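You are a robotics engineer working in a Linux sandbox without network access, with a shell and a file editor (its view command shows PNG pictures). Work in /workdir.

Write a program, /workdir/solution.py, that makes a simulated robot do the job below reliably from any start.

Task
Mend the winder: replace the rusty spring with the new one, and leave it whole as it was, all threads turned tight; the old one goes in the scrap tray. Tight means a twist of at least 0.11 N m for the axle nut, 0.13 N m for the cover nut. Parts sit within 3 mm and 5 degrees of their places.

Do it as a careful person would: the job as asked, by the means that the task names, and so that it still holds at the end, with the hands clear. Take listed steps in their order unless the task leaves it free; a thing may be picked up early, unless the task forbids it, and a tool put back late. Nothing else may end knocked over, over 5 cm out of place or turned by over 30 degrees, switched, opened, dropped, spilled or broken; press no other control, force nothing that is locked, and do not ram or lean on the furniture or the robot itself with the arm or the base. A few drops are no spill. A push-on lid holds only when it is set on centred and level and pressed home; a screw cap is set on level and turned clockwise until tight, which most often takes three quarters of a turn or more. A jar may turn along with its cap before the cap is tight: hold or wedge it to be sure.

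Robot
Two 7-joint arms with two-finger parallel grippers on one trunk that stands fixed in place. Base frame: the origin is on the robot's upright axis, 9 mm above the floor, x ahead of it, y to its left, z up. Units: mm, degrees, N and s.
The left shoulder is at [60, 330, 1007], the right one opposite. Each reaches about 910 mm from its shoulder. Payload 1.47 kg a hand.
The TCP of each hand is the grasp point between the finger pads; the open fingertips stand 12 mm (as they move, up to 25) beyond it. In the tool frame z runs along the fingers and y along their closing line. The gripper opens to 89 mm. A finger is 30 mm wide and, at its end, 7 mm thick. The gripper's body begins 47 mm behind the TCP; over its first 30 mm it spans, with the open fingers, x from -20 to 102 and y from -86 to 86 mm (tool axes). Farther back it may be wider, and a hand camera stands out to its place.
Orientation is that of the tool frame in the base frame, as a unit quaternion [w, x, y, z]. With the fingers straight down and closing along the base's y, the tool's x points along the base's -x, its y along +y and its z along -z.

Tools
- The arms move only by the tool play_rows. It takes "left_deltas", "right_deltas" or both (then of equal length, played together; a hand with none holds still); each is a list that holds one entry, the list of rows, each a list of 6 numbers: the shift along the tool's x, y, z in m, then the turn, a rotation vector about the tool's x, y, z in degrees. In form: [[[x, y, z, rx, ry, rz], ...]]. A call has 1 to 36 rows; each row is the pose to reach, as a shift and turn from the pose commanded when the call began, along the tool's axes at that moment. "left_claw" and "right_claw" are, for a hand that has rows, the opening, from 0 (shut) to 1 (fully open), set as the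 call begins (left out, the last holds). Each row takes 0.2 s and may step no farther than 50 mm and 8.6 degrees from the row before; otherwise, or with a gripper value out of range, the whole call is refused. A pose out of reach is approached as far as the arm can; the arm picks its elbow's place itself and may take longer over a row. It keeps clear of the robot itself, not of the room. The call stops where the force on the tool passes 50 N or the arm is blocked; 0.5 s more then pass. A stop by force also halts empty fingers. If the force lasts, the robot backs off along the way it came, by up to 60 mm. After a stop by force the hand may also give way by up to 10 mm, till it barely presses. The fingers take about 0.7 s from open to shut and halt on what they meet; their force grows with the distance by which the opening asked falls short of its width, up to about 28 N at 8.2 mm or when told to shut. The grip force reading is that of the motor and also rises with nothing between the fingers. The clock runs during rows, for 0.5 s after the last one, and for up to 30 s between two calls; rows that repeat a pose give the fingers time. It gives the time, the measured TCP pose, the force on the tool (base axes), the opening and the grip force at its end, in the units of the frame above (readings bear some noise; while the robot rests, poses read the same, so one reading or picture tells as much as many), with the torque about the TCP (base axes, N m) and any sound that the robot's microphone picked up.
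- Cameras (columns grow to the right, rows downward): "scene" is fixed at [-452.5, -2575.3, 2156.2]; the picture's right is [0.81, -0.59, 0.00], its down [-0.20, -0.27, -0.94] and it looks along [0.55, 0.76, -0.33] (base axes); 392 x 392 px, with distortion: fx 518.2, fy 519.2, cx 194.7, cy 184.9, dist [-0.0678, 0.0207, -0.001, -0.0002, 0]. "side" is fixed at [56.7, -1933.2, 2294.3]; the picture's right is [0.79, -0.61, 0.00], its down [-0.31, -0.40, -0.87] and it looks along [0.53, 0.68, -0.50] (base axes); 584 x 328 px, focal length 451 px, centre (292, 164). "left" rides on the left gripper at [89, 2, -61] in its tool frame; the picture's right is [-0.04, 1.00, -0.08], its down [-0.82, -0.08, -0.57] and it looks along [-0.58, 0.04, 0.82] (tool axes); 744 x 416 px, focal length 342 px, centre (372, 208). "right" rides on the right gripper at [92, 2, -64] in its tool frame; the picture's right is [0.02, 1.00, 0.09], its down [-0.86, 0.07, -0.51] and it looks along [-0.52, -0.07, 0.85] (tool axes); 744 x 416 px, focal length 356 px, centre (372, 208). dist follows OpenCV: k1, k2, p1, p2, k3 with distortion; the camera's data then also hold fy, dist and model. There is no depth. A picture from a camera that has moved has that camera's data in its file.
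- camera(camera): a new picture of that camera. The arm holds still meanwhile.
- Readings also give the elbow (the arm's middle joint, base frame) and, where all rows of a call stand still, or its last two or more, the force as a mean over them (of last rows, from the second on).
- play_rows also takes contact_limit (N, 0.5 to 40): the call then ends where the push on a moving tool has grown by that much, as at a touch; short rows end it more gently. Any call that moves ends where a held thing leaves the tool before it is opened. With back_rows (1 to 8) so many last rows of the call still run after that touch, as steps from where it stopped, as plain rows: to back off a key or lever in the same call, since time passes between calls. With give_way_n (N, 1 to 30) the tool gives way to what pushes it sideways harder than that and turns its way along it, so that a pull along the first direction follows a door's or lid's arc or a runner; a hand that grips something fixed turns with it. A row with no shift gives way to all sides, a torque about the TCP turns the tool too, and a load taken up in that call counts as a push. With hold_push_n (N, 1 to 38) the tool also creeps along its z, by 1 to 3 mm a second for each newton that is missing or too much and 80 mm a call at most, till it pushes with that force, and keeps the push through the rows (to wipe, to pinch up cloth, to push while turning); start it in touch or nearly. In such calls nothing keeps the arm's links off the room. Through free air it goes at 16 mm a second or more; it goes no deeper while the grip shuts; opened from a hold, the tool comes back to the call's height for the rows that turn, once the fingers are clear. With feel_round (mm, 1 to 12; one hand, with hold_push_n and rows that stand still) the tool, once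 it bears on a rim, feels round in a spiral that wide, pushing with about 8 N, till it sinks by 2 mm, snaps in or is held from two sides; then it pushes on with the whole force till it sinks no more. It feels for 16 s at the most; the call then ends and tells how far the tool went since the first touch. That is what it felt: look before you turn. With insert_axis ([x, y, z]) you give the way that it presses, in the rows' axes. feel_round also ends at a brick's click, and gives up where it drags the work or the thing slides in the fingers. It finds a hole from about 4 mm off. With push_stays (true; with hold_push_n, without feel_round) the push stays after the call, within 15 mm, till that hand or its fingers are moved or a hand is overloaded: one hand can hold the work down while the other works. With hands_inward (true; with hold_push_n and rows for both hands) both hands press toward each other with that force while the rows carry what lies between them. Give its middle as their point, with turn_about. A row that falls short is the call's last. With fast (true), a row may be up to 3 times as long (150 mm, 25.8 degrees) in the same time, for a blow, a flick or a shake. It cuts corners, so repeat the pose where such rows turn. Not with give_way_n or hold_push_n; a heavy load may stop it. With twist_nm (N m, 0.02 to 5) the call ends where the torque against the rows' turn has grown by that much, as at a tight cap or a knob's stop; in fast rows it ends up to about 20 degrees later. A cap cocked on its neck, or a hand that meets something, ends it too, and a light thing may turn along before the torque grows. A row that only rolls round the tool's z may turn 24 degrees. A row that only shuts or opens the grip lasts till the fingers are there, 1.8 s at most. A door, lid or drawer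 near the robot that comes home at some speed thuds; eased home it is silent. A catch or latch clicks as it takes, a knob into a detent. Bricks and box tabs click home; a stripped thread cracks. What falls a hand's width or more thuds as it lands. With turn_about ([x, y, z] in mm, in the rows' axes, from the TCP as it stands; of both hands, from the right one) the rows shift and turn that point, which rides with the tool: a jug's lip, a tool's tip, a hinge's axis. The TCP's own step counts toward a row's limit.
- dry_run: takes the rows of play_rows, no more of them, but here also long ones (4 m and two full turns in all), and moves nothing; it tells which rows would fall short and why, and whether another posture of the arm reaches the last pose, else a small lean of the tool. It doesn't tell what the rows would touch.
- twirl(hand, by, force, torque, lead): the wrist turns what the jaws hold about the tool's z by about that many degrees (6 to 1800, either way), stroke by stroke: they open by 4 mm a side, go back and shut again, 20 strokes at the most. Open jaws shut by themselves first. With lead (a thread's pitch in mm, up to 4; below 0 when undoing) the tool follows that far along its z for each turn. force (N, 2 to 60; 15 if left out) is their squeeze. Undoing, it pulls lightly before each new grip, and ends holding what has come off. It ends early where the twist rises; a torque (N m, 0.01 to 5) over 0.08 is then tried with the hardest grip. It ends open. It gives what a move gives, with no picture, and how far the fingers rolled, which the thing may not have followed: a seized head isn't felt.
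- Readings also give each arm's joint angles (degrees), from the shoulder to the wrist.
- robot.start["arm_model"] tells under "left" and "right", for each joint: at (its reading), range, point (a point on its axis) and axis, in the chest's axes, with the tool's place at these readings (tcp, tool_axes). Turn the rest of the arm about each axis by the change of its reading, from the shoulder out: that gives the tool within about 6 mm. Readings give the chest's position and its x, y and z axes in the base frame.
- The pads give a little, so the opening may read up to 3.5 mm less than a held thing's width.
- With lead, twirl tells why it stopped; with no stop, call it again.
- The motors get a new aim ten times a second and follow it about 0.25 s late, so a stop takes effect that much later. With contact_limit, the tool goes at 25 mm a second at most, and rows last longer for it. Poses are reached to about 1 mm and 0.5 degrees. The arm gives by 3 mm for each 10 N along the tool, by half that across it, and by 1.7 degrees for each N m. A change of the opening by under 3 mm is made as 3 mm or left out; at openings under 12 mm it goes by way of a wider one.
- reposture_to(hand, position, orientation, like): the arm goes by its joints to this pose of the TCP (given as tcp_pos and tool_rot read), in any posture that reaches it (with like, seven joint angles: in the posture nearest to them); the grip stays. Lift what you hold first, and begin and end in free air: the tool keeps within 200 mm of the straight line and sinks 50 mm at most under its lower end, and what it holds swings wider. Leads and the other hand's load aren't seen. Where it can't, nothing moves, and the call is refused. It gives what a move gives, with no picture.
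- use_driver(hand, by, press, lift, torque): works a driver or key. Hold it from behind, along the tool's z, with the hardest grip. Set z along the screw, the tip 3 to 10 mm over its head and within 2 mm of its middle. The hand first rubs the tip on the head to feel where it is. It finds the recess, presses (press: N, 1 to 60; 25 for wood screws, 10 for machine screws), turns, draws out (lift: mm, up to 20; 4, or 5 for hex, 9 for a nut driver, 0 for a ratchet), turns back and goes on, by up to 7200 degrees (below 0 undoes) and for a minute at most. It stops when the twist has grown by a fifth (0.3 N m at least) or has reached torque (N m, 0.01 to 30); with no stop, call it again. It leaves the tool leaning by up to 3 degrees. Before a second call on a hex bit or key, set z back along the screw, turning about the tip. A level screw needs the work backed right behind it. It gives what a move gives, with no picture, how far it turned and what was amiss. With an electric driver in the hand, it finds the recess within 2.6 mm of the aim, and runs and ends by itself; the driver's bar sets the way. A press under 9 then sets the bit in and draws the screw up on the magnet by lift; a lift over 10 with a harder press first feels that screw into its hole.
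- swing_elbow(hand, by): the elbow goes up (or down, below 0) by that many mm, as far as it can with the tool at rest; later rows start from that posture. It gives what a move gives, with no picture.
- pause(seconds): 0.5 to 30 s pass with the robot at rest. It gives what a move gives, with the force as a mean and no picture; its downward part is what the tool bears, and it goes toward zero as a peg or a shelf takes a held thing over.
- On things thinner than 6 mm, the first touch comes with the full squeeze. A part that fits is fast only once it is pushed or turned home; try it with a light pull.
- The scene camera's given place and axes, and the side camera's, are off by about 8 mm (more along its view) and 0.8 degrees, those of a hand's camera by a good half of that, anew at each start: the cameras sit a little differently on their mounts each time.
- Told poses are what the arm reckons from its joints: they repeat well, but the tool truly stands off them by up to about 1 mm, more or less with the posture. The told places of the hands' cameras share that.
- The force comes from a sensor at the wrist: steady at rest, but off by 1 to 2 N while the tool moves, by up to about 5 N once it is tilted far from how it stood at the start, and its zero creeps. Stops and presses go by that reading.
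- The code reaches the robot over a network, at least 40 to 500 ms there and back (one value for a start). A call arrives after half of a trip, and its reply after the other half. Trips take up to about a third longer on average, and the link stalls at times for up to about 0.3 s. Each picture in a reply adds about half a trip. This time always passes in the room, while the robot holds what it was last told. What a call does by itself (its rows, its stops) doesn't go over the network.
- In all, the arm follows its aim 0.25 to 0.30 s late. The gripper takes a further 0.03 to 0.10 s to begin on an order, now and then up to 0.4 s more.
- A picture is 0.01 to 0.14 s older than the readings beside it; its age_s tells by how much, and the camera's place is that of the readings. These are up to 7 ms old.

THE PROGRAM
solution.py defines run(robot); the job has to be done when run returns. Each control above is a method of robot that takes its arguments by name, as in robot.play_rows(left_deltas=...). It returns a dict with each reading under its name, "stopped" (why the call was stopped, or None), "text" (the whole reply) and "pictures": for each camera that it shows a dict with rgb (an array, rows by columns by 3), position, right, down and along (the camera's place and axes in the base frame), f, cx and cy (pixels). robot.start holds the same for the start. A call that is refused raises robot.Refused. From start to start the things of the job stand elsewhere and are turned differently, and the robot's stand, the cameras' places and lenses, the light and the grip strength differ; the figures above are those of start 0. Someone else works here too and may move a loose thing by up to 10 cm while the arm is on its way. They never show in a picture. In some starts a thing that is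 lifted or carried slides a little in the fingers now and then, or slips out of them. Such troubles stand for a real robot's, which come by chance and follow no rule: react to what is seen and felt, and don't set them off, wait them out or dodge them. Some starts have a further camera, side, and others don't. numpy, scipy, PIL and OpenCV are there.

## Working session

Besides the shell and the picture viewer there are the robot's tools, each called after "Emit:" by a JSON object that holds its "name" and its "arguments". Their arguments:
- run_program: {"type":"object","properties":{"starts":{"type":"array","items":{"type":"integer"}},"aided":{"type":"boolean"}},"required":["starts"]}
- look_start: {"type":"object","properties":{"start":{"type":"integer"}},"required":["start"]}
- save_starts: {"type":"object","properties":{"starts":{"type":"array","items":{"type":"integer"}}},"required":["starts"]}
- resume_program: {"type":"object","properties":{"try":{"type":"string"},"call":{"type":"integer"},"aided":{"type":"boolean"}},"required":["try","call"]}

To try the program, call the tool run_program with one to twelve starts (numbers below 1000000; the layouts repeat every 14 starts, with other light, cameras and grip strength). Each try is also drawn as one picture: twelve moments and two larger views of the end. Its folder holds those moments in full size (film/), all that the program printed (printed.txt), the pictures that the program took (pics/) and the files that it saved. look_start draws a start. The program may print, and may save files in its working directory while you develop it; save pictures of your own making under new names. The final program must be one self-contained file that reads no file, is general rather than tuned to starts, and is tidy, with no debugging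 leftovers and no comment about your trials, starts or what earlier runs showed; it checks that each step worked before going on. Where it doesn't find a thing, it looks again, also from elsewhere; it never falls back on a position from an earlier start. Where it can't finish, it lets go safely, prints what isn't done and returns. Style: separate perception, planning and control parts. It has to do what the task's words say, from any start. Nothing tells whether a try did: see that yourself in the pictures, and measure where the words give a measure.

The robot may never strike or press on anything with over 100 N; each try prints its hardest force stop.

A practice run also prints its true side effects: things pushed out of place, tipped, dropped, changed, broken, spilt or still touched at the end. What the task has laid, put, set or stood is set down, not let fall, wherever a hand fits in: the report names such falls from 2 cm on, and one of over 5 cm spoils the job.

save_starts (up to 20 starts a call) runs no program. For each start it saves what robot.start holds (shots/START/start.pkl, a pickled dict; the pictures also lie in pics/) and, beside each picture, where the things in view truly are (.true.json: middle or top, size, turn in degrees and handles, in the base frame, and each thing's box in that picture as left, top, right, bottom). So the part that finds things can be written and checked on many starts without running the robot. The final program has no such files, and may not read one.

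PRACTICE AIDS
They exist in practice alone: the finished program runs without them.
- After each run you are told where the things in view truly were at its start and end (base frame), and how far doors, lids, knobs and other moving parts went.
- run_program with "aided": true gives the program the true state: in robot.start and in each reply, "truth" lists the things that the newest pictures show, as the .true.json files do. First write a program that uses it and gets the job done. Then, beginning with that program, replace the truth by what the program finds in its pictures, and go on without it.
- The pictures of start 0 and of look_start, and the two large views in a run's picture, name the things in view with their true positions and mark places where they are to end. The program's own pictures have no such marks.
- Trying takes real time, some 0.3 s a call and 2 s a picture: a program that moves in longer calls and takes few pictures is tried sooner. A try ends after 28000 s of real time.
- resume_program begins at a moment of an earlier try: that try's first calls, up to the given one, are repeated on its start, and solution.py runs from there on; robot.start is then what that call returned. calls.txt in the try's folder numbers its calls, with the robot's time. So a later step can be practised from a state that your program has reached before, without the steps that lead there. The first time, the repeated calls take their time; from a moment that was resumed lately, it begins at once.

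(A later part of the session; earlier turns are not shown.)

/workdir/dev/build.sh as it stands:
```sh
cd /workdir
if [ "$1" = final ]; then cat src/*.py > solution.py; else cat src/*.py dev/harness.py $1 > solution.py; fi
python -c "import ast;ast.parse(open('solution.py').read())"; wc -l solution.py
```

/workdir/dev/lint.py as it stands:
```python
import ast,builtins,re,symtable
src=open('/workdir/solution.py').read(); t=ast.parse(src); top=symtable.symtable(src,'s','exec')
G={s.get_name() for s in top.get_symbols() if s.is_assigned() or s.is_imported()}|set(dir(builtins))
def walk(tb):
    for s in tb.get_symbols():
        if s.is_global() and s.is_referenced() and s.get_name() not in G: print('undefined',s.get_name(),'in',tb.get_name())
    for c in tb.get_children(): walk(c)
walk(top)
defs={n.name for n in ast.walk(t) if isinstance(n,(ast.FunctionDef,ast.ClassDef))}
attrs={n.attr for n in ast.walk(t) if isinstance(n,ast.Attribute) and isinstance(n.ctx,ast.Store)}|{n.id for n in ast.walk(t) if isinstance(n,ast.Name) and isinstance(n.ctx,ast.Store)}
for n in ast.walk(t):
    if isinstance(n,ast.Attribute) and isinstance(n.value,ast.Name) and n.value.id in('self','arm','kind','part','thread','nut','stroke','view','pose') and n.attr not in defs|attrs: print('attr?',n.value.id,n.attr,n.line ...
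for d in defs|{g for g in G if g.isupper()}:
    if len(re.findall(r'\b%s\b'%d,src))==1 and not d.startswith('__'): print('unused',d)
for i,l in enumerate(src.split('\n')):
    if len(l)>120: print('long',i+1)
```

```bash
cd /workdir && sh dev/build.sh final && python dev/lint.py; cp solution.py /workdir/dev/solution_v1.py; cat src/a_base.py src/b_shapes.py
```

```text
1579 solution.py
unused run
"""Mend the winder: swap its rusty spring for the new one and scrap the old one.

The arm nearer to the winder takes it apart and builds it up again; the other arm
fetches and delivers what lies beyond the first one's reach. Units: mm, degrees, N, N m.
"""
import contextlib
import copy
import itertools
import math
from dataclasses import dataclass

import cv2
import numpy as np
from scipy.spatial.transform import Rotation

# ======================================================================================
# Geometry
# ======================================================================================

UP = np.array([0.0, 0.0, 1.0])


def rotation(vector):
    """The matrix of a rotation vector in degrees."""
    return cv2.Rodrigues(np.radians(np.asarray(vector, float)))[0]


def rotation_vector(matrix):
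    return Rotation.from_matrix(matrix).as_rotvec(degrees=True)


def tipping(axis):
    """The shortest rotation that takes the vertical to an axis."""
    return Rotation.from_quat([*np.cross(UP, axis), 1 + axis[2] + 1e-9]).as_matrix()


def heading(vector):
    return math.degrees(math.atan2(vector[1], vector[0]))


def wrapped(angle, period=360.0):
    return (angle + period / 2) % period - period / 2


def apart(a, b):
    """The level distance between points."""
    return np.linalg.norm(np.asarray(a)[..., :2] - np.asarray(b)[..., :2], axis=-1)


def beside(point, a, b):
    """The level distance of a point from the straight way between two others."""
    way = (b - a) * (1, 1, 0)
    return apart(point, a + way * np.clip((point - a) @ way / max(way @ way, 1e-6), 0, 1))


class Pose:
    """A frame, given by its origin p and its axes R."""

    def __init__(self, p=(0, 0, 0), R=None):
        self.p = np.array(p, float)
        self.R = np.eye(3) if R is None else R

    @staticmethod
    def level(p, yaw):
        return Pose(p, rotation(UP * yaw))

    def __matmul__(self, other):
        """Takes a pose or points out of this frame."""
        if isinstance(other, Pose):
            return Pose(self @ other.p, self.R @ other.R)
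        return np.asarray(other, float) @ self.R.T + self.p

    def inverse(self):
        return Pose(-self.p @ self.R, self.R.T)

    def shifted(self, by):
        return Pose(self.p + by, self.R)

    def raised(self, by):
        return self.shifted(UP * by)

    def at_height(self, z):
        return self.raised(z - self.p[2])

    def nudged(self, by):
        """Shifted by by[:3] and turned about its origin by by[3:]."""
        return Pose(self.p + by[:3], rotation(by[3:]) @ self.R)

    def toward(self, other):
        """The nudge that leads to another pose."""
        return np.r_[other.p - self.p, rotation_vector(other.R @ self.R.T)]

    def swung(self, angle, about):
        """Turned about the vertical through a point."""
        turn = rotation(UP * angle)
        return Pose(about + turn @ (self.p - about), turn @ self.R)

    @property
    def axis(self):
        return self.R[:, 2]

    @property
    def yaw(self):
        return heading(self.R[:, 0])

    @property
    def lean(self):
        """The angle between the frame's z and the vertical."""
        return math.degrees(math.acos(min(1.0, abs(self.R[2, 2]))))


# ======================================================================================
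# Shapes of the things
# ======================================================================================
# An outline lists points on a thing's edges, one to a row: place (3), tangent (3),
# outward direction (3), shade (1 where the thing is lighter than what lies beyond the
# edge, -1 darker, 0 either) and foot (1 where the edge shows only from its own side).


def outline_rows(points, tangents, outward, shade, foot):
    ones = np.ones((len(points), 1))
    return np.hstack([points, tangents * ones, outward * ones, shade * ones, foot * ones])


def line(a, b, outward, shade=0, spacing=4.0):
    a, b = np.array(a, float), np.array(b, float)
    length = np.linalg.norm(b - a)
    points = np.linspace(a, b, max(4, round(length / spacing)))
    return outline_rows(points, (b - a) / length, np.array(outward, float), shade, 0)


def ring(radius, z, shade=0, foot=0, centre=(0, 0)):
    angles = np.linspace(0, 2 * math.pi, round(14 + 2 * radius), endpoint=False)
    outward = np.stack([np.cos(angles), np.sin(angles), 0 * angles], axis=1)
    return outline_rows(outward * radius + [*centre, z], np.cross(UP, outward), outward, shade, foot)


def rectangle(a, b, z, shade=0, x=0.0, corner=3.0):
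    return np.vstack([edge for s in (1, -1) for edge in (
        line((x + s * a, corner - b, z), (x + s * a, b - corner, z), (s, 0, 0), shade),
        line((x + corner - a, s * b, z), (x + a - corner, s * b, z), (0, s, 0), shade))])


def drum(radius, foot, top, bore):
    return np.vstack([ring(radius, top), ring(radius, foot, foot=1), ring(bore, top, -1)])


def fingertip(gap):
    """How far the fingertips stand beyond the TCP at this opening."""
    return math.sqrt(55.0 ** 2 - (gap / 2 - 8.9) ** 2) - 29.55


def finger_boxes(gap, margin=0.0):
    """Boxes round the fingers and their knuckles in the tool frame, each as its three ranges."""
    tip, pad = fingertip(gap), gap / 2 - margin
    sizes = [(16.2 + margin, pad + 8 + 2 * margin, tip - 45, tip + margin), (19, pad + 32, tip - 75, tip - 36)]
    return [((-x, x), sorted((s * pad, s * y)), (z0, z1)) for x, y, z0, z1 in sizes for s in (1, -1)]


def finger_outline(gap):
    """The edges of the fingers as the hand's camera sees them, in the tool frame."""
    tip, edges = fingertip(gap) - 0.6, []
    for s in (1, -1):
        pad, back = s * gap / 2, s * (gap / 2 + 6.72)
        edges += [
            line((-14.3, pad, tip - 34), (-14.3, pad, tip - 4), (-1, 0, 0), -1, 2),
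            line((-12, pad, tip - 0.5), (12, pad, tip - 0.5), (0, 0, 1), -1, 2),
            line((16.2, pad + 2 * s, tip - 1.75), (16.2, back - 1.2 * s, tip - 1.75), (0, 0, 1), -1, 0.6),
            line((16.2, back, tip - 16), (16.2, back, tip - 4.5), (0, s, 0), -1, 1.5)]
    return np.vstack(edges)


@dataclass(frozen=True)
class Thread:
    pitch: float
    turns: float
    tight: float  # the least twist that counts as tight

    @property
    def length(self):
        return self.pitch * self.turns


@dataclass(frozen=True, eq=False)
class Kind:
    """A kind of part. Its frame lies in its foot, on the axis by which it is gripped."""
    name: str
    outline: np.ndarray
    height: float
    width: float  # where the fingers take it
    tips: float  # the height of the fingertips in that grip
    entry: float  # the height over its seat at which its pin goes in
    face: tuple  # inner radius, outer radius and height of the face that marks it
    tint: tuple  # the least and the most tint of that face
    thread: Thread = None

    @property
    def radius(self):
        return apart(self.outline, (0, 0)).max()

    def solid(self, pose, margin=1.5):
        """Points that span the part, with a margin."""
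        rim = self.outline[:, :3] + margin * self.outline[:, 6:9]
        return pose @ np.vstack([rim + UP * margin, rim * [1, 1, 0] - UP * margin])


# The winder's frame lies on the board under the axle, with x along the housing.
MIDDLE = 22.0
STUDS = ((-40.0, -41.0), (84.0, 41.0))
ROLLERS = ((72.0, -31.0), (72.0, 1.0))
WINDER_HEIGHT = 59.0
HOUSING_RIM = np.vstack([rectangle(74.8, 53.8, 15.7, 1, MIDDLE, 5), rectangle(72.1, 51.1, 15.7, -1, MIDDLE, 5)])
POSTS = [((0, 0), 4, 50), *[(stud, 5, 47) for stud in STUDS], *[(roller, 7, 29) for roller in ROLLERS]]
HOUSING_BULK = np.vstack(  # the rim, the chocks round it and the posts
    [HOUSING_RIM, rectangle(87, 66, 10, x=MIDDLE, corner=20)]
    + [ring(radius, z, centre=centre) for centre, radius, top in POSTS for z in np.linspace(10, top, 4)])[:, :3]
COVER_TOP = np.vstack([rectangle(75, 54, 23, 1, MIDDLE), ring(21, 41.5), ring(21, 23, foot=1)])

COVER = Kind("cover", np.vstack([COVER_TOP] + [ring(3.15, 23, -1, centre=stud) for stud in STUDS]),
             height=43, width=42, tips=26, entry=11, face=(21, 21, 41.5), tint=((-0.32, 0.11, -0.1), (0.0, 0.6, 1.0)))
COVER_NUT = Kind("cover nut", drum(9.65, 3.5, 12, 2.65), height=12, width=19.5, tips=2, entry=8,
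                 face=(2.65, 9.65, 12), tint=((-0.6, 0.0, -3.0), (0.1, 0.9, -0.6)), thread=Thread(0.8, 5.4, 0.13))
AXLE_NUT = Kind("axle nut", drum(11.5, 3, 11, 3.05), height=11, width=23, tips=2, entry=8,
                face=(3.05, 11.5, 11), tint=((-0.4, 0.15, -1.2), (-0.04, 0.9, 1.0)), thread=Thread(1.0, 6.0, 0.11))
REEL = Kind("reel", np.vstack([drum(15.2, 15, 26, 4.3), ring(44, 15), ring(46, 0, foot=1)]),
            height=26, width=30, tips=17, entry=34,
            face=(15.2, 44, 15), tint=((-0.3, 0.08, -1.3), (0.0, 0.5, 0.1)))
NEW_SPRING = Kind("new spring", drum(25.6, 0, 11.8, 4.25), height=12, width=51, tips=2, entry=46,
                  face=(4.25, 25.6, 11.8), tint=((-0.4, 0.2, -0.9), (-0.1, 0.9, 0.5)))
RUSTY_SPRING = Kind("rusty spring", NEW_SPRING.outline, height=12, width=51, tips=2, entry=46,
                    face=NEW_SPRING.face, tint=((-0.06, -0.5, -1.8), (0.55, 0.35, -0.3)))

TRAY = np.vstack([ring(9, z, centre=(x, y))[:, :3] for x in (-38.5, 38.5) for y in (-38.5, 38.5) for z in (0, 23)])
TRAY_RIM = np.vstack([rectangle(46, 46, z) for z in (8, 16, 24)])[:, :3]
TRAY_REDNESS = 0.4
TRAY_FLOOR = 4.0
BOARD_THICKNESS = 15.0
```

Emit:
{"name": "run_program", "arguments": {"starts": [100,101,102,103,104,105,106,107,108,109,110,111]}}

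```text
start 100: the program ran to its end; ended at 908 s after 465 calls; force stops 0; side effects: none; picture: runs/019_start100/film.png
truly, at the start (base frame, mm): new spring middle [705.0, -38.0, 753.0], turned 76.0 degrees; winder cover middle [726.0, 116.0, 785.0], turned -89.0 degrees; cover nut middle [683.0, 177.0, 792.0], turned -89.0 degrees; cover nut middle [768.0, 55.0, 794.0], turned 174.0 degrees; winder scrap top [705.0, -140.0, 751.0], turned 7.0 degrees; winder work board middle [685.0, 115.0, 744.0], turned -89.0 degrees; winder housing middle [726.0, 116.0, 773.0], turned -89.0 degrees
truly, at the end (base frame, mm): winder cover middle [725.0, 117.0, 785.0], turned -89.0 degrees; cover nut middle [684.0, 177.0, 792.0], turned -49.0 degrees; cover nut middle [767.0, 55.0, 792.0], turned 121.0 degrees; rusty spring middle [706.0, -139.0, 757.0], turned -82.0 degrees; winder scrap top [705.0, -140.0, 751.0], turned 7.0 degrees; scrap tray middle [705.0, -140.0, 759.0], turned 7.0 degrees; winder work board middle [686.0, 115.0, 744.0], turned -89.0 degrees; winder housing middle [726.0, 116.0, 773.0], turned -89.0 degrees
The winder is mended and the rusty spring is in the scrap tray.

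start 101: the program ran to its end; ended at 900 s after 461 calls; force stops 0; side effects: none; picture: runs/019_start101/film.png
truly, at the start (base frame, mm): new spring middle [640.0, 1.0, 759.0], turned 97.0 degrees; winder cover middle [736.0, 146.0, 791.0], turned -92.0 degrees; cover nut middle [697.0, 209.0, 799.0], turned 32.0 degrees; cover nut middle [774.0, 82.0, 799.0], turned 173.0 degrees; winder scrap top [819.0, -114.0, 757.0], turned 152.0 degrees
truly, at the end (base frame, mm): new spring middle [737.0, 167.0, 763.0], turned 97.0 degrees; winder cover middle [735.0, 145.0, 790.0], turned -93.0 degrees; cover nut middle [698.0, 209.0, 798.0], turned 98.0 degrees; cover nut middle [774.0, 81.0, 798.0], turned -150.0 degrees; rusty spring middle [818.0, -116.0, 763.0], turned -118.0 degrees; winder scrap top [819.0, -116.0, 757.0], turned 152.0 degrees; winder work board middle [696.0, 147.0, 750.0], turned -92.0 degrees; winder housing middle [736.0, 145.0, 778.0], turned -93.0 degrees; scrap tray middle [819.0, -116.0, 765.0], turned 152.0 degrees
The winder is mended and the rusty spring is in the scrap tray.

start 102: the program ran to its end; ended at 1053 s after 473 calls; force stops 0; side effects: none; picture: runs/019_start102/film.png
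truly, at the start (base frame, mm): new spring middle [821.0, -20.0, 747.0], turned -89.0 degrees; winder cover middle [720.0, 97.0, 779.0], turned -90.0 degrees; cover nut middle [679.0, 159.0, 786.0], turned -90.0 degrees; cover nut middle [761.0, 35.0, 788.0], turned -132.0 degrees; winder scrap top [692.0, -150.0, 745.0], turned -98.0 degrees; winder work board middle [680.0, 97.0, 738.0], turned -90.0 degrees; scrap tray middle [692.0, -150.0, 753.0], turned -98.0 degrees; winder housing middle [720.0, 97.0, 766.0], turned -90.0 degrees
truly, at the end (base frame, mm): new spring middle [721.0, 119.0, 751.0], turned -108.0 degrees; winder cover middle [720.0, 97.0, 779.0], turned -90.0 degrees; cover nut middle [680.0, 159.0, 786.0], turned -46.0 degrees; cover nut middle [761.0, 34.0, 786.0], turned 88.0 degrees; rusty spring middle [694.0, -150.0, 751.0], turned -98.0 degrees; winder scrap top [692.0, -150.0, 745.0], turned -98.0 degrees; scrap tray middle [692.0, -150.0, 753.0], turned -98.0 degrees; winder work board middle [681.0, 97.0, 738.0], turned -90.0 degrees; winder housing middle [721.0, 97.0, 766.0], turned -91.0 degrees; shutter winder leaflet middle [968.0, 132.0, 859.0], turned -93.0 degrees
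While trying to fit the new spring: the new spring does not go on.
The winder is mended and the rusty spring is in the scrap tray.

start 103: the program ran to its end; ended at 1025 s after 538 calls; force stops 0; side effects: none; picture: runs/019_start103/film.png
truly, at the start (base frame, mm): new spring middle [610.0, 52.0, 757.0], turned 119.0 degrees; winder cover middle [730.0, 124.0, 788.0], turned -86.0 degrees; cover nut middle [685.0, 183.0, 796.0], turned -86.0 degrees; cover nut middle [775.0, 65.0, 797.0], turned -151.0 degrees; winder scrap top [750.0, -109.0, 755.0], turned 134.0 degrees; scrap tray middle [750.0, -109.0, 763.0], turned 134.0 degrees; winder work board middle [690.0, 121.0, 748.0], turned -86.0 degrees
truly, at the end (base frame, mm): new spring middle [729.0, 146.0, 761.0], turned 120.0 degrees; winder cover middle [730.0, 124.0, 788.0], turned -87.0 degrees; cover nut middle [686.0, 183.0, 796.0], turned -51.0 degrees; cover nut middle [775.0, 64.0, 796.0], turned 119.0 degrees; rusty spring middle [750.0, -108.0, 761.0], turned -46.0 degrees; winder scrap top [750.0, -109.0, 755.0], turned 134.0 degrees; winder work board middle [691.0, 121.0, 748.0], turned -86.0 degrees; winder housing middle [730.0, 124.0, 776.0], turned -87.0 degrees; scrap tray middle [750.0, -109.0, 763.0], turned 134.0 degrees
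The winder is mended and the rusty spring is in the scrap tray.

start 104: the program ran to its end; ended at 962 s after 469 calls; force stops 0; side effects: none; picture: runs/019_start104/film.png
truly, at the start (base frame, mm): new spring middle [645.0, 82.0, 744.0], turned 133.0 degrees; winder cover middle [737.0, 119.0, 775.0], turned -87.0 degrees; cover nut middle [692.0, 178.0, 783.0], turned -87.0 degrees; cover nut middle [782.0, 59.0, 784.0], turned -8.0 degrees; winder scrap top [756.0, -132.0, 742.0], turned -88.0 degrees; scrap tray middle [756.0, -132.0, 750.0], turned -88.0 degrees; winder work board middle [697.0, 116.0, 735.0], turned -87.0 degrees; winder housing middle [737.0, 119.0, 763.0], turned -87.0 degrees
truly, at the end (base frame, mm): new spring middle [736.0, 141.0, 748.0], turned 123.0 degrees; winder cover middle [736.0, 120.0, 775.0], turned -87.0 degrees; cover nut middle [692.0, 179.0, 783.0], turned -42.0 degrees; rusty spring middle [755.0, -130.0, 748.0], turned -89.0 degrees; winder scrap top [756.0, -131.0, 742.0], turned -88.0 degrees; winder work board middle [697.0, 117.0, 735.0], turned -87.0 degrees; winder housing middle [737.0, 119.0, 763.0], turned -87.0 degrees; scrap tray middle [756.0, -131.0, 750.0], turned -88.0 degrees
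The winder is mended and the rusty spring is in the scrap tray.

start 105: the program ran to its end; ended at 1014 s after 472 calls; force stops 0; side effects: none; picture: runs/019_start105/film.png
truly, at the start (base frame, mm): new spring middle [725.0, -86.0, 748.0], turned 164.0 degrees; winder cover middle [708.0, 66.0, 779.0], turned -83.0 degrees; cover nut middle [660.0, 122.0, 788.0], turned -34.0 degrees; cover nut middle [756.0, 9.0, 787.0], turned -83.0 degrees; winder scrap top [752.0, -179.0, 746.0], turned 12.0 degrees; scrap tray middle [752.0, -179.0, 754.0], turned 12.0 degrees
truly, at the end (base frame, mm): new spring middle [705.0, 88.0, 752.0], turned 164.0 degrees; winder cover middle [707.0, 67.0, 779.0], turned -83.0 degrees; cover nut middle [659.0, 123.0, 787.0], turned 28.0 degrees; cover nut middle [755.0, 9.0, 787.0], turned 3.0 degrees; rusty spring middle [752.0, -179.0, 752.0], turned -78.0 degrees; winder scrap top [752.0, -179.0, 746.0], turned 12.0 degrees; scrap tray middle [752.0, -179.0, 754.0], turned 12.0 degrees; winder housing middle [707.0, 66.0, 767.0], turned -83.0 degrees; winder work board middle [668.0, 61.0, 739.0], turned -83.0 degrees
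The winder is mended and the rusty spring is in the scrap tray.

start 106: the program ran to its end; ended at 1004 s after 468 calls; force stops 0; side effects: none; picture: runs/019_start106/film.png
truly, at the start (base frame, mm): new spring middle [766.0, 14.0, 748.0], turned 176.0 degrees; winder cover middle [736.0, 135.0, 780.0], turned -94.0 degrees; cover nut middle [699.0, 200.0, 788.0], turned -58.0 degrees; cover nut middle [773.0, 71.0, 788.0], turned -92.0 degrees; winder scrap top [685.0, -117.0, 746.0], turned 164.0 degrees; winder work board middle [696.0, 138.0, 739.0], turned -94.0 degrees; winder housing middle [736.0, 135.0, 767.0], turned -94.0 degrees; scrap tray middle [685.0, -117.0, 754.0], turned 164.0 degrees
truly, at the end (base frame, mm): new spring middle [737.0, 157.0, 752.0], turned 163.0 degrees; winder cover middle [735.0, 136.0, 780.0], turned -94.0 degrees; cover nut middle [699.0, 200.0, 787.0], turned 3.0 degrees; cover nut middle [772.0, 71.0, 787.0], turned -134.0 degrees; rusty spring middle [685.0, -116.0, 752.0], turned -105.0 degrees; winder scrap top [685.0, -116.0, 746.0], turned 164.0 degrees; winder work board middle [696.0, 138.0, 739.0], turned -94.0 degrees; scrap tray middle [685.0, -116.0, 754.0], turned 164.0 degrees; winder housing middle [736.0, 135.0, 767.0], turned -94.0 degrees
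The winder is mended and the rusty spring is in the scrap tray.

start 107: the program ran to its end; ended at 902 s after 455 calls; force stops 0; side effects: none; picture: runs/019_start107/film.png
truly, at the start (base frame, mm): new spring middle [624.0, 75.0, 752.0], turned -121.0 degrees; winder cover middle [745.0, 123.0, 784.0], turned -83.0 degrees; cover nut middle [697.0, 180.0, 792.0], turned 61.0 degrees; cover nut middle [793.0, 66.0, 791.0], turned 52.0 degrees; winder scrap top [744.0, -140.0, 750.0], turned 168.0 degrees; winder work board middle [705.0, 118.0, 743.0], turned -83.0 degrees; scrap tray middle [744.0, -140.0, 758.0], turned 168.0 degrees; winder housing middle [745.0, 123.0, 771.0], turned -83.0 degrees
truly, at the end (base frame, mm): new spring middle [745.0, 143.0, 756.0], turned -121.0 degrees; winder cover middle [746.0, 122.0, 783.0], turned -84.0 degrees; cover nut middle [699.0, 179.0, 791.0], turned 114.0 degrees; cover nut middle [795.0, 65.0, 791.0], turned 10.0 degrees; rusty spring middle [747.0, -140.0, 756.0], turned -102.0 degrees; winder scrap top [746.0, -141.0, 750.0], turned 168.0 degrees; scrap tray middle [746.0, -141.0, 758.0], turned 168.0 degrees; winder work board middle [707.0, 117.0, 743.0], turned -83.0 degrees; winder housing middle [747.0, 122.0, 771.0], turned -84.0 degrees
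The winder is mended and the rusty spring is in the scrap tray.

start 108: the program ran to its end; ended at 940 s after 473 calls; force stops 1, the hardest at 50 N; side effects: none; picture: runs/019_start108/film.png
truly, at the start (base frame, mm): new spring middle [792.0, -5.0, 742.0], turned -175.0 degrees; winder cover middle [728.0, 117.0, 773.0], turned -95.0 degrees; cover nut middle [692.0, 183.0, 781.0], turned 130.0 degrees; cover nut middle [764.0, 52.0, 782.0], turned 47.0 degrees; winder scrap top [678.0, -137.0, 740.0], turned -5.0 degrees; scrap tray middle [678.0, -137.0, 748.0], turned -5.0 degrees
truly, at the end (base frame, mm): new spring middle [729.0, 140.0, 746.0], turned 178.0 degrees; winder cover middle [726.0, 119.0, 773.0], turned -95.0 degrees; cover nut middle [691.0, 183.0, 781.0], turned -153.0 degrees; cover nut middle [763.0, 53.0, 781.0], turned 85.0 degrees; rusty spring middle [678.0, -136.0, 746.0], turned -96.0 degrees; winder scrap top [678.0, -137.0, 740.0], turned -5.0 degrees; scrap tray middle [678.0, -137.0, 748.0], turned -5.0 degrees; winder work board middle [688.0, 121.0, 733.0], turned -95.0 degrees; winder housing middle [727.0, 118.0, 761.0], turned -95.0 degrees
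The winder is mended and the rusty spring is in the scrap tray.

start 109: the program ran to its end; ended at 976 s after 473 calls; force stops 0; side effects: none; picture: runs/019_start109/film.png
truly, at the start (base frame, mm): new spring middle [694.0, -20.0, 758.0], turned 87.0 degrees; winder cover middle [723.0, 113.0, 789.0], turned -88.0 degrees; cover nut middle [680.0, 173.0, 797.0], turned -88.0 degrees; cover nut middle [766.0, 53.0, 798.0], turned 100.0 degrees; winder scrap top [732.0, -128.0, 756.0], turned 104.0 degrees; scrap tray middle [732.0, -128.0, 764.0], turned 104.0 degrees; winder work board middle [683.0, 112.0, 749.0], turned -88.0 degrees; winder housing middle [723.0, 113.0, 777.0], turned -88.0 degrees
truly, at the end (base frame, mm): winder cover middle [722.0, 113.0, 789.0], turned -88.0 degrees; cover nut middle [680.0, 174.0, 797.0], turned -47.0 degrees; cover nut middle [766.0, 52.0, 797.0], turned 31.0 degrees; rusty spring middle [734.0, -128.0, 762.0], turned -71.0 degrees; winder scrap top [718.0, -132.0, 756.0], turned 106.0 degrees; scrap tray middle [718.0, -132.0, 764.0], turned 106.0 degrees; winder work board middle [683.0, 112.0, 749.0], turned -88.0 degrees; winder housing middle [723.0, 113.0, 777.0], turned -88.0 degrees
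While trying to fit the new spring: the new spring is no longer where it was.
The winder is mended and the rusty spring is in the scrap tray.

start 110: the program ran to its end; ended at 1102 s after 498 calls; force stops 0; side effects: none; picture: runs/019_start110/film.png
truly, at the start (base frame, mm): new spring middle [697.0, -51.0, 759.0], turned -119.0 degrees; winder cover middle [734.0, 114.0, 790.0], turned -87.0 degrees; cover nut middle [689.0, 173.0, 798.0], turned 9.0 degrees; cover nut middle [778.0, 54.0, 799.0], turned 3.0 degrees; winder scrap top [748.0, -139.0, 757.0], turned 19.0 degrees; winder work board middle [694.0, 112.0, 750.0], turned -87.0 degrees; winder housing middle [734.0, 114.0, 778.0], turned -87.0 degrees
truly, at the end (base frame, mm): new spring middle [734.0, 135.0, 763.0], turned -119.0 degrees; winder cover middle [734.0, 114.0, 790.0], turned -87.0 degrees; cover nut middle [691.0, 173.0, 798.0], turned 81.0 degrees; cover nut middle [779.0, 53.0, 798.0], turned -86.0 degrees; rusty spring middle [749.0, -139.0, 763.0], turned -71.0 degrees; winder scrap top [748.0, -140.0, 757.0], turned 19.0 degrees; scrap tray middle [748.0, -140.0, 765.0], turned 19.0 degrees; winder work board middle [695.0, 111.0, 750.0], turned -87.0 degrees; winder housing middle [735.0, 113.0, 778.0], turned -87.0 degrees
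The winder is mended and the rusty spring is in the scrap tray.

start 111: the program ran to its end; ended at 921 s after 471 calls; force stops 1, the hardest at 50 N; side effects: none; picture: runs/019_start111/film.png
truly, at the start (base frame, mm): new spring middle [662.0, -59.0, 746.0], turned 169.0 degrees; winder cover middle [715.0, 72.0, 778.0], turned -93.0 degrees; cover nut middle [677.0, 137.0, 786.0], turned -109.0 degrees; cover nut middle [753.0, 8.0, 787.0], turned -128.0 degrees; winder scrap top [713.0, -183.0, 744.0], turned 50.0 degrees; winder work board middle [675.0, 75.0, 737.0], turned -93.0 degrees; winder housing middle [715.0, 72.0, 765.0], turned -93.0 degrees
truly, at the end (base frame, mm): new spring middle [717.0, 95.0, 750.0], turned 169.0 degrees; winder cover middle [715.0, 73.0, 778.0], turned -93.0 degrees; cover nut middle [678.0, 137.0, 785.0], turned -36.0 degrees; cover nut middle [753.0, 8.0, 785.0], turned 158.0 degrees; rusty spring middle [713.0, -182.0, 750.0], turned -38.0 degrees; winder scrap top [713.0, -183.0, 744.0], turned 50.0 degrees; scrap tray middle [713.0, -183.0, 752.0], turned 50.0 degrees; winder work board middle [675.0, 74.0, 737.0], turned -93.0 degrees; winder housing middle [715.0, 72.0, 765.0], turned -93.0 degrees
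The winder is mended and the rusty spring is in the scrap tray.
```

View /workdir/runs/019_start104/film.png

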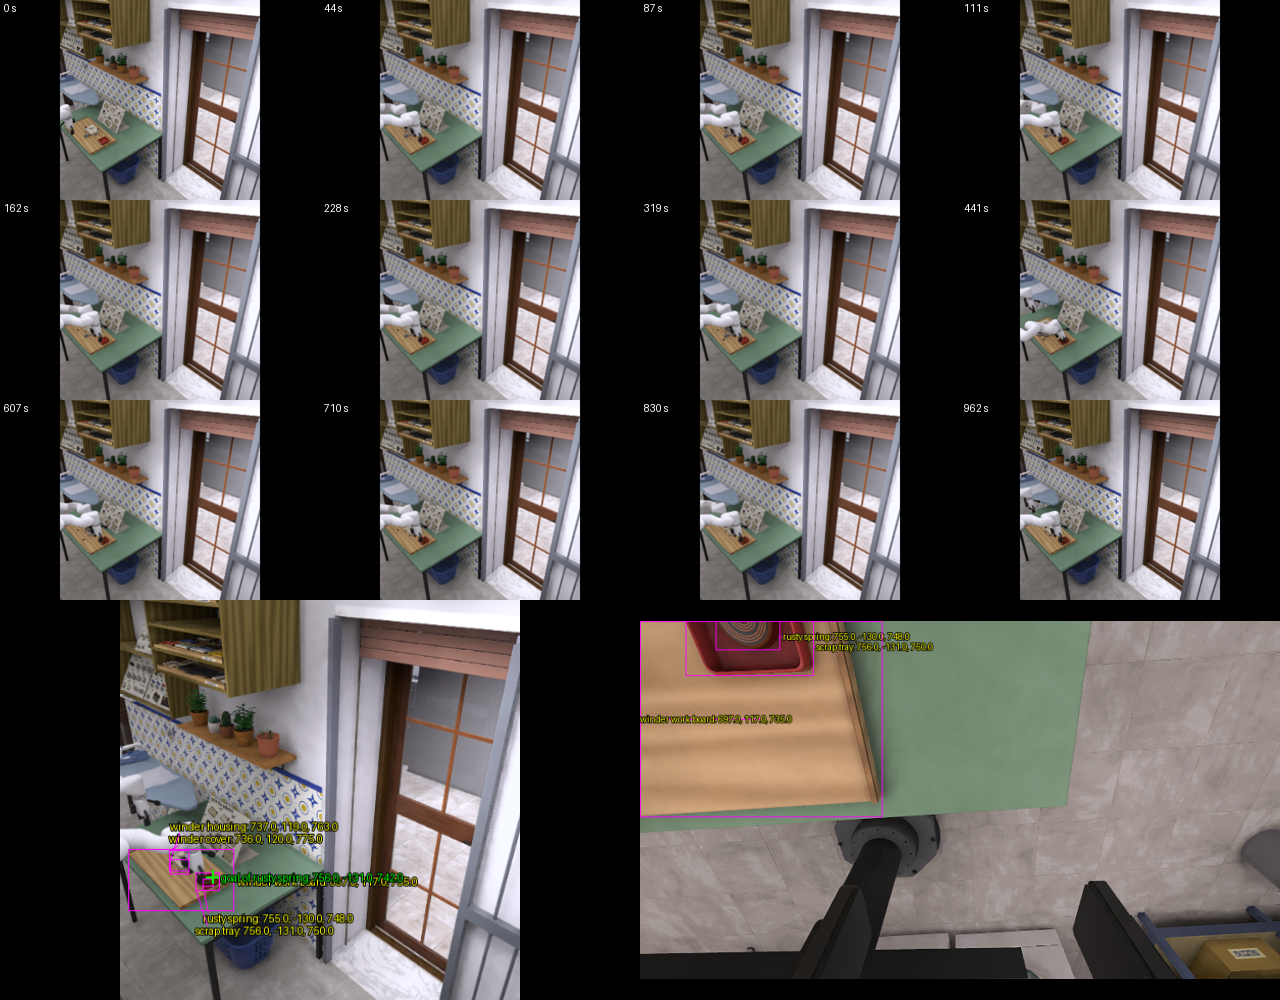

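View /workdir/runs/019_start109/film.png

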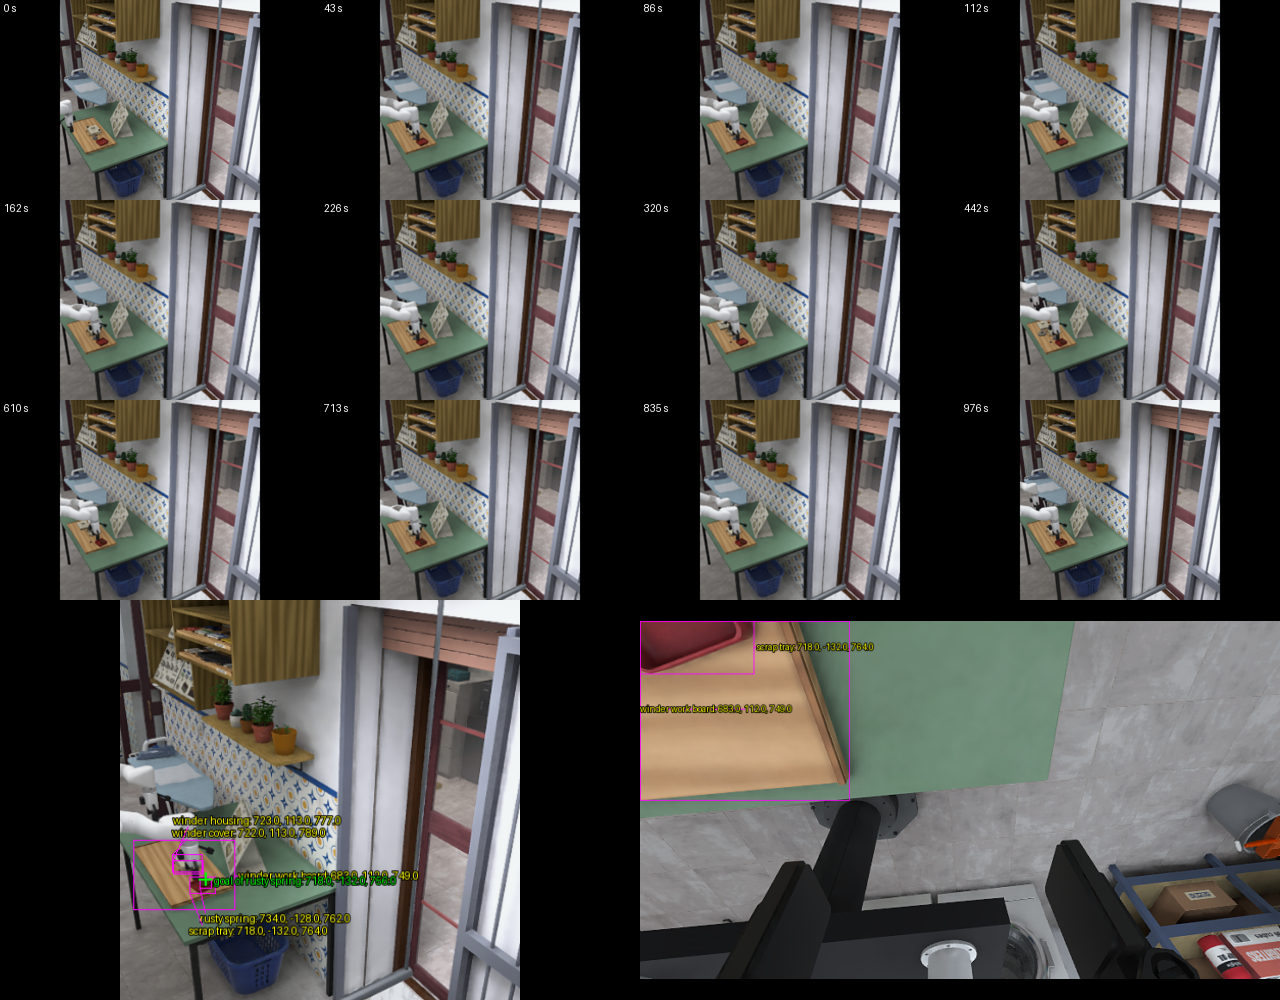

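```bash
cd /workdir; ls runs/019_start109 runs/019_start109/film; ls runs/019_start109/pics | tr '\n' ' '; head -5 runs/019_start109/calls.txt
```

```text
runs/019_start109:
calls.txt
film
film.png
pics
printed.txt
solution.py

runs/019_start109/film:
00_0s.png
01_43s.png
02_86s.png
03_112s.png
04_162s.png
05_226s.png
06_320s.png
07_442s.png
08_610s.png
09_713s.png
10_835s.png
11_976s.png
000_left.json 000_left.png 000_right.json 000_right.png 000_scene.json 000_scene.png 000_side.json 000_side.png 005_left.json 005_left.png 007_left.json 007_left.png 010_left.json 010_left.png 012_left.json 012_left.png 014_left.json 014_left.png 017_left.json 017_left.png 020_right.json 020_right.png 024_left.json 024_left.png 026_left.json 026_left.png 080_left.json 080_left.png 082_left.json 082_left.png 148_left.json 148_left.png 150_left.json 150_left.png 163_left.json 163_left.png 165_left.json 165_left.png 203_left.json 203_left.png 205_left.json 205_left.png 217_left.json 217_left.png 219_left.json 219_left.png 232_right.json 232_right.png 234_right.json 234_right.png 236_right.json 236_right.png 244_right.json 244_right.png 250_right.json 250_right.png 253_left.json 253_left.png 257_right.json 257_right.png 270_left.json 270_left.png 272_left.json 272_left.png 276_left.json 276_left.png 278_left.json 278_left.png 280_left.json 280_left.png 288_left.json 288_left.png 295_left.json 295_left.png 297_left.json 297_left.png 299_left.json 299_left.png 307_left.json 307_left.png 314_left.json 314_left.png 316_left.json 316_left.png 318_left.json 318_left.png 325_left.json 325_left.png 371_left.json 371_left.png 373_left.json 373_left.png 375_left.json 375_left.png 382_left.json 382_left.png 390_left.json 390_left.png 392_left.json 392_left.png 394_left.json 394_left.png 401_left.json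 401_left.png 463_left.json 463_left.png 465_left.json 465_left.png 467_left.json 467_left.png 475_left.json 475_left.png 526_left.json 526_left.png 1 3.5 s reposture_to
2 7.4 s reposture_to
3 9.7 s play_rows
4 9.9 s camera
5 11.8 s play_rows
```

```bash
cd /workdir && python - <<'E'
from PIL import Image, ImageDraw
import glob
fs=['runs/019_start109/pics/%s.png'%n for n in ('232_right','244_right','250_right','253_left','257_right','270_left','272_left')]+[sorted(glob.glob('runs/019_start104/pics/*_left.png'))[-1]]
W=Image.new('RGB',(496*3,277*3))
for i,f in enumerate(fs):
    im=Image.open(f).resize((496,277)); ImageDraw.Draw(im).text((5,5),f[-30:],fill='yellow'); W.paste(im,(496*(i%3),277*(i//3)))
W.save('/tmp/m.png')
E
sed -n 215,250p runs/019_start109/calls.txt | tr '\n' ';'
```

```text
215 442.1 s play_rows;216 445.8 s play_rows;217 445.9 s camera;218 447.4 s play_rows;219 449.3 s play_rows;220 450.6 s play_rows;221 452.2 s play_rows;222 453.3 s play_rows;223 455.6 s play_rows;224 458.7 s play_rows;225 460.2 s play_rows;226 461.7 s play_rows;227 465.6 s play_rows;228 468.9 s play_rows;229 469.1 s camera;230 471.2 s play_rows;231 471.4 s camera;232 473.1 s play_rows;233 474.6 s play_rows;234 476.3 s play_rows;235 476.5 s camera;236 478.4 s play_rows;237 478.6 s camera;238 481.8 s play_rows;239 482.0 s camera;240 483.5 s play_rows;241 485.4 s play_rows;242 486.7 s play_rows;243 488.2 s play_rows;244 489.3 s play_rows;245 492.4 s play_rows;246 492.6 s camera;247 493.8 s play_rows;248 494.8 s play_rows;249 498.7 s play_rows;250 500.2 s play_rows;
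```

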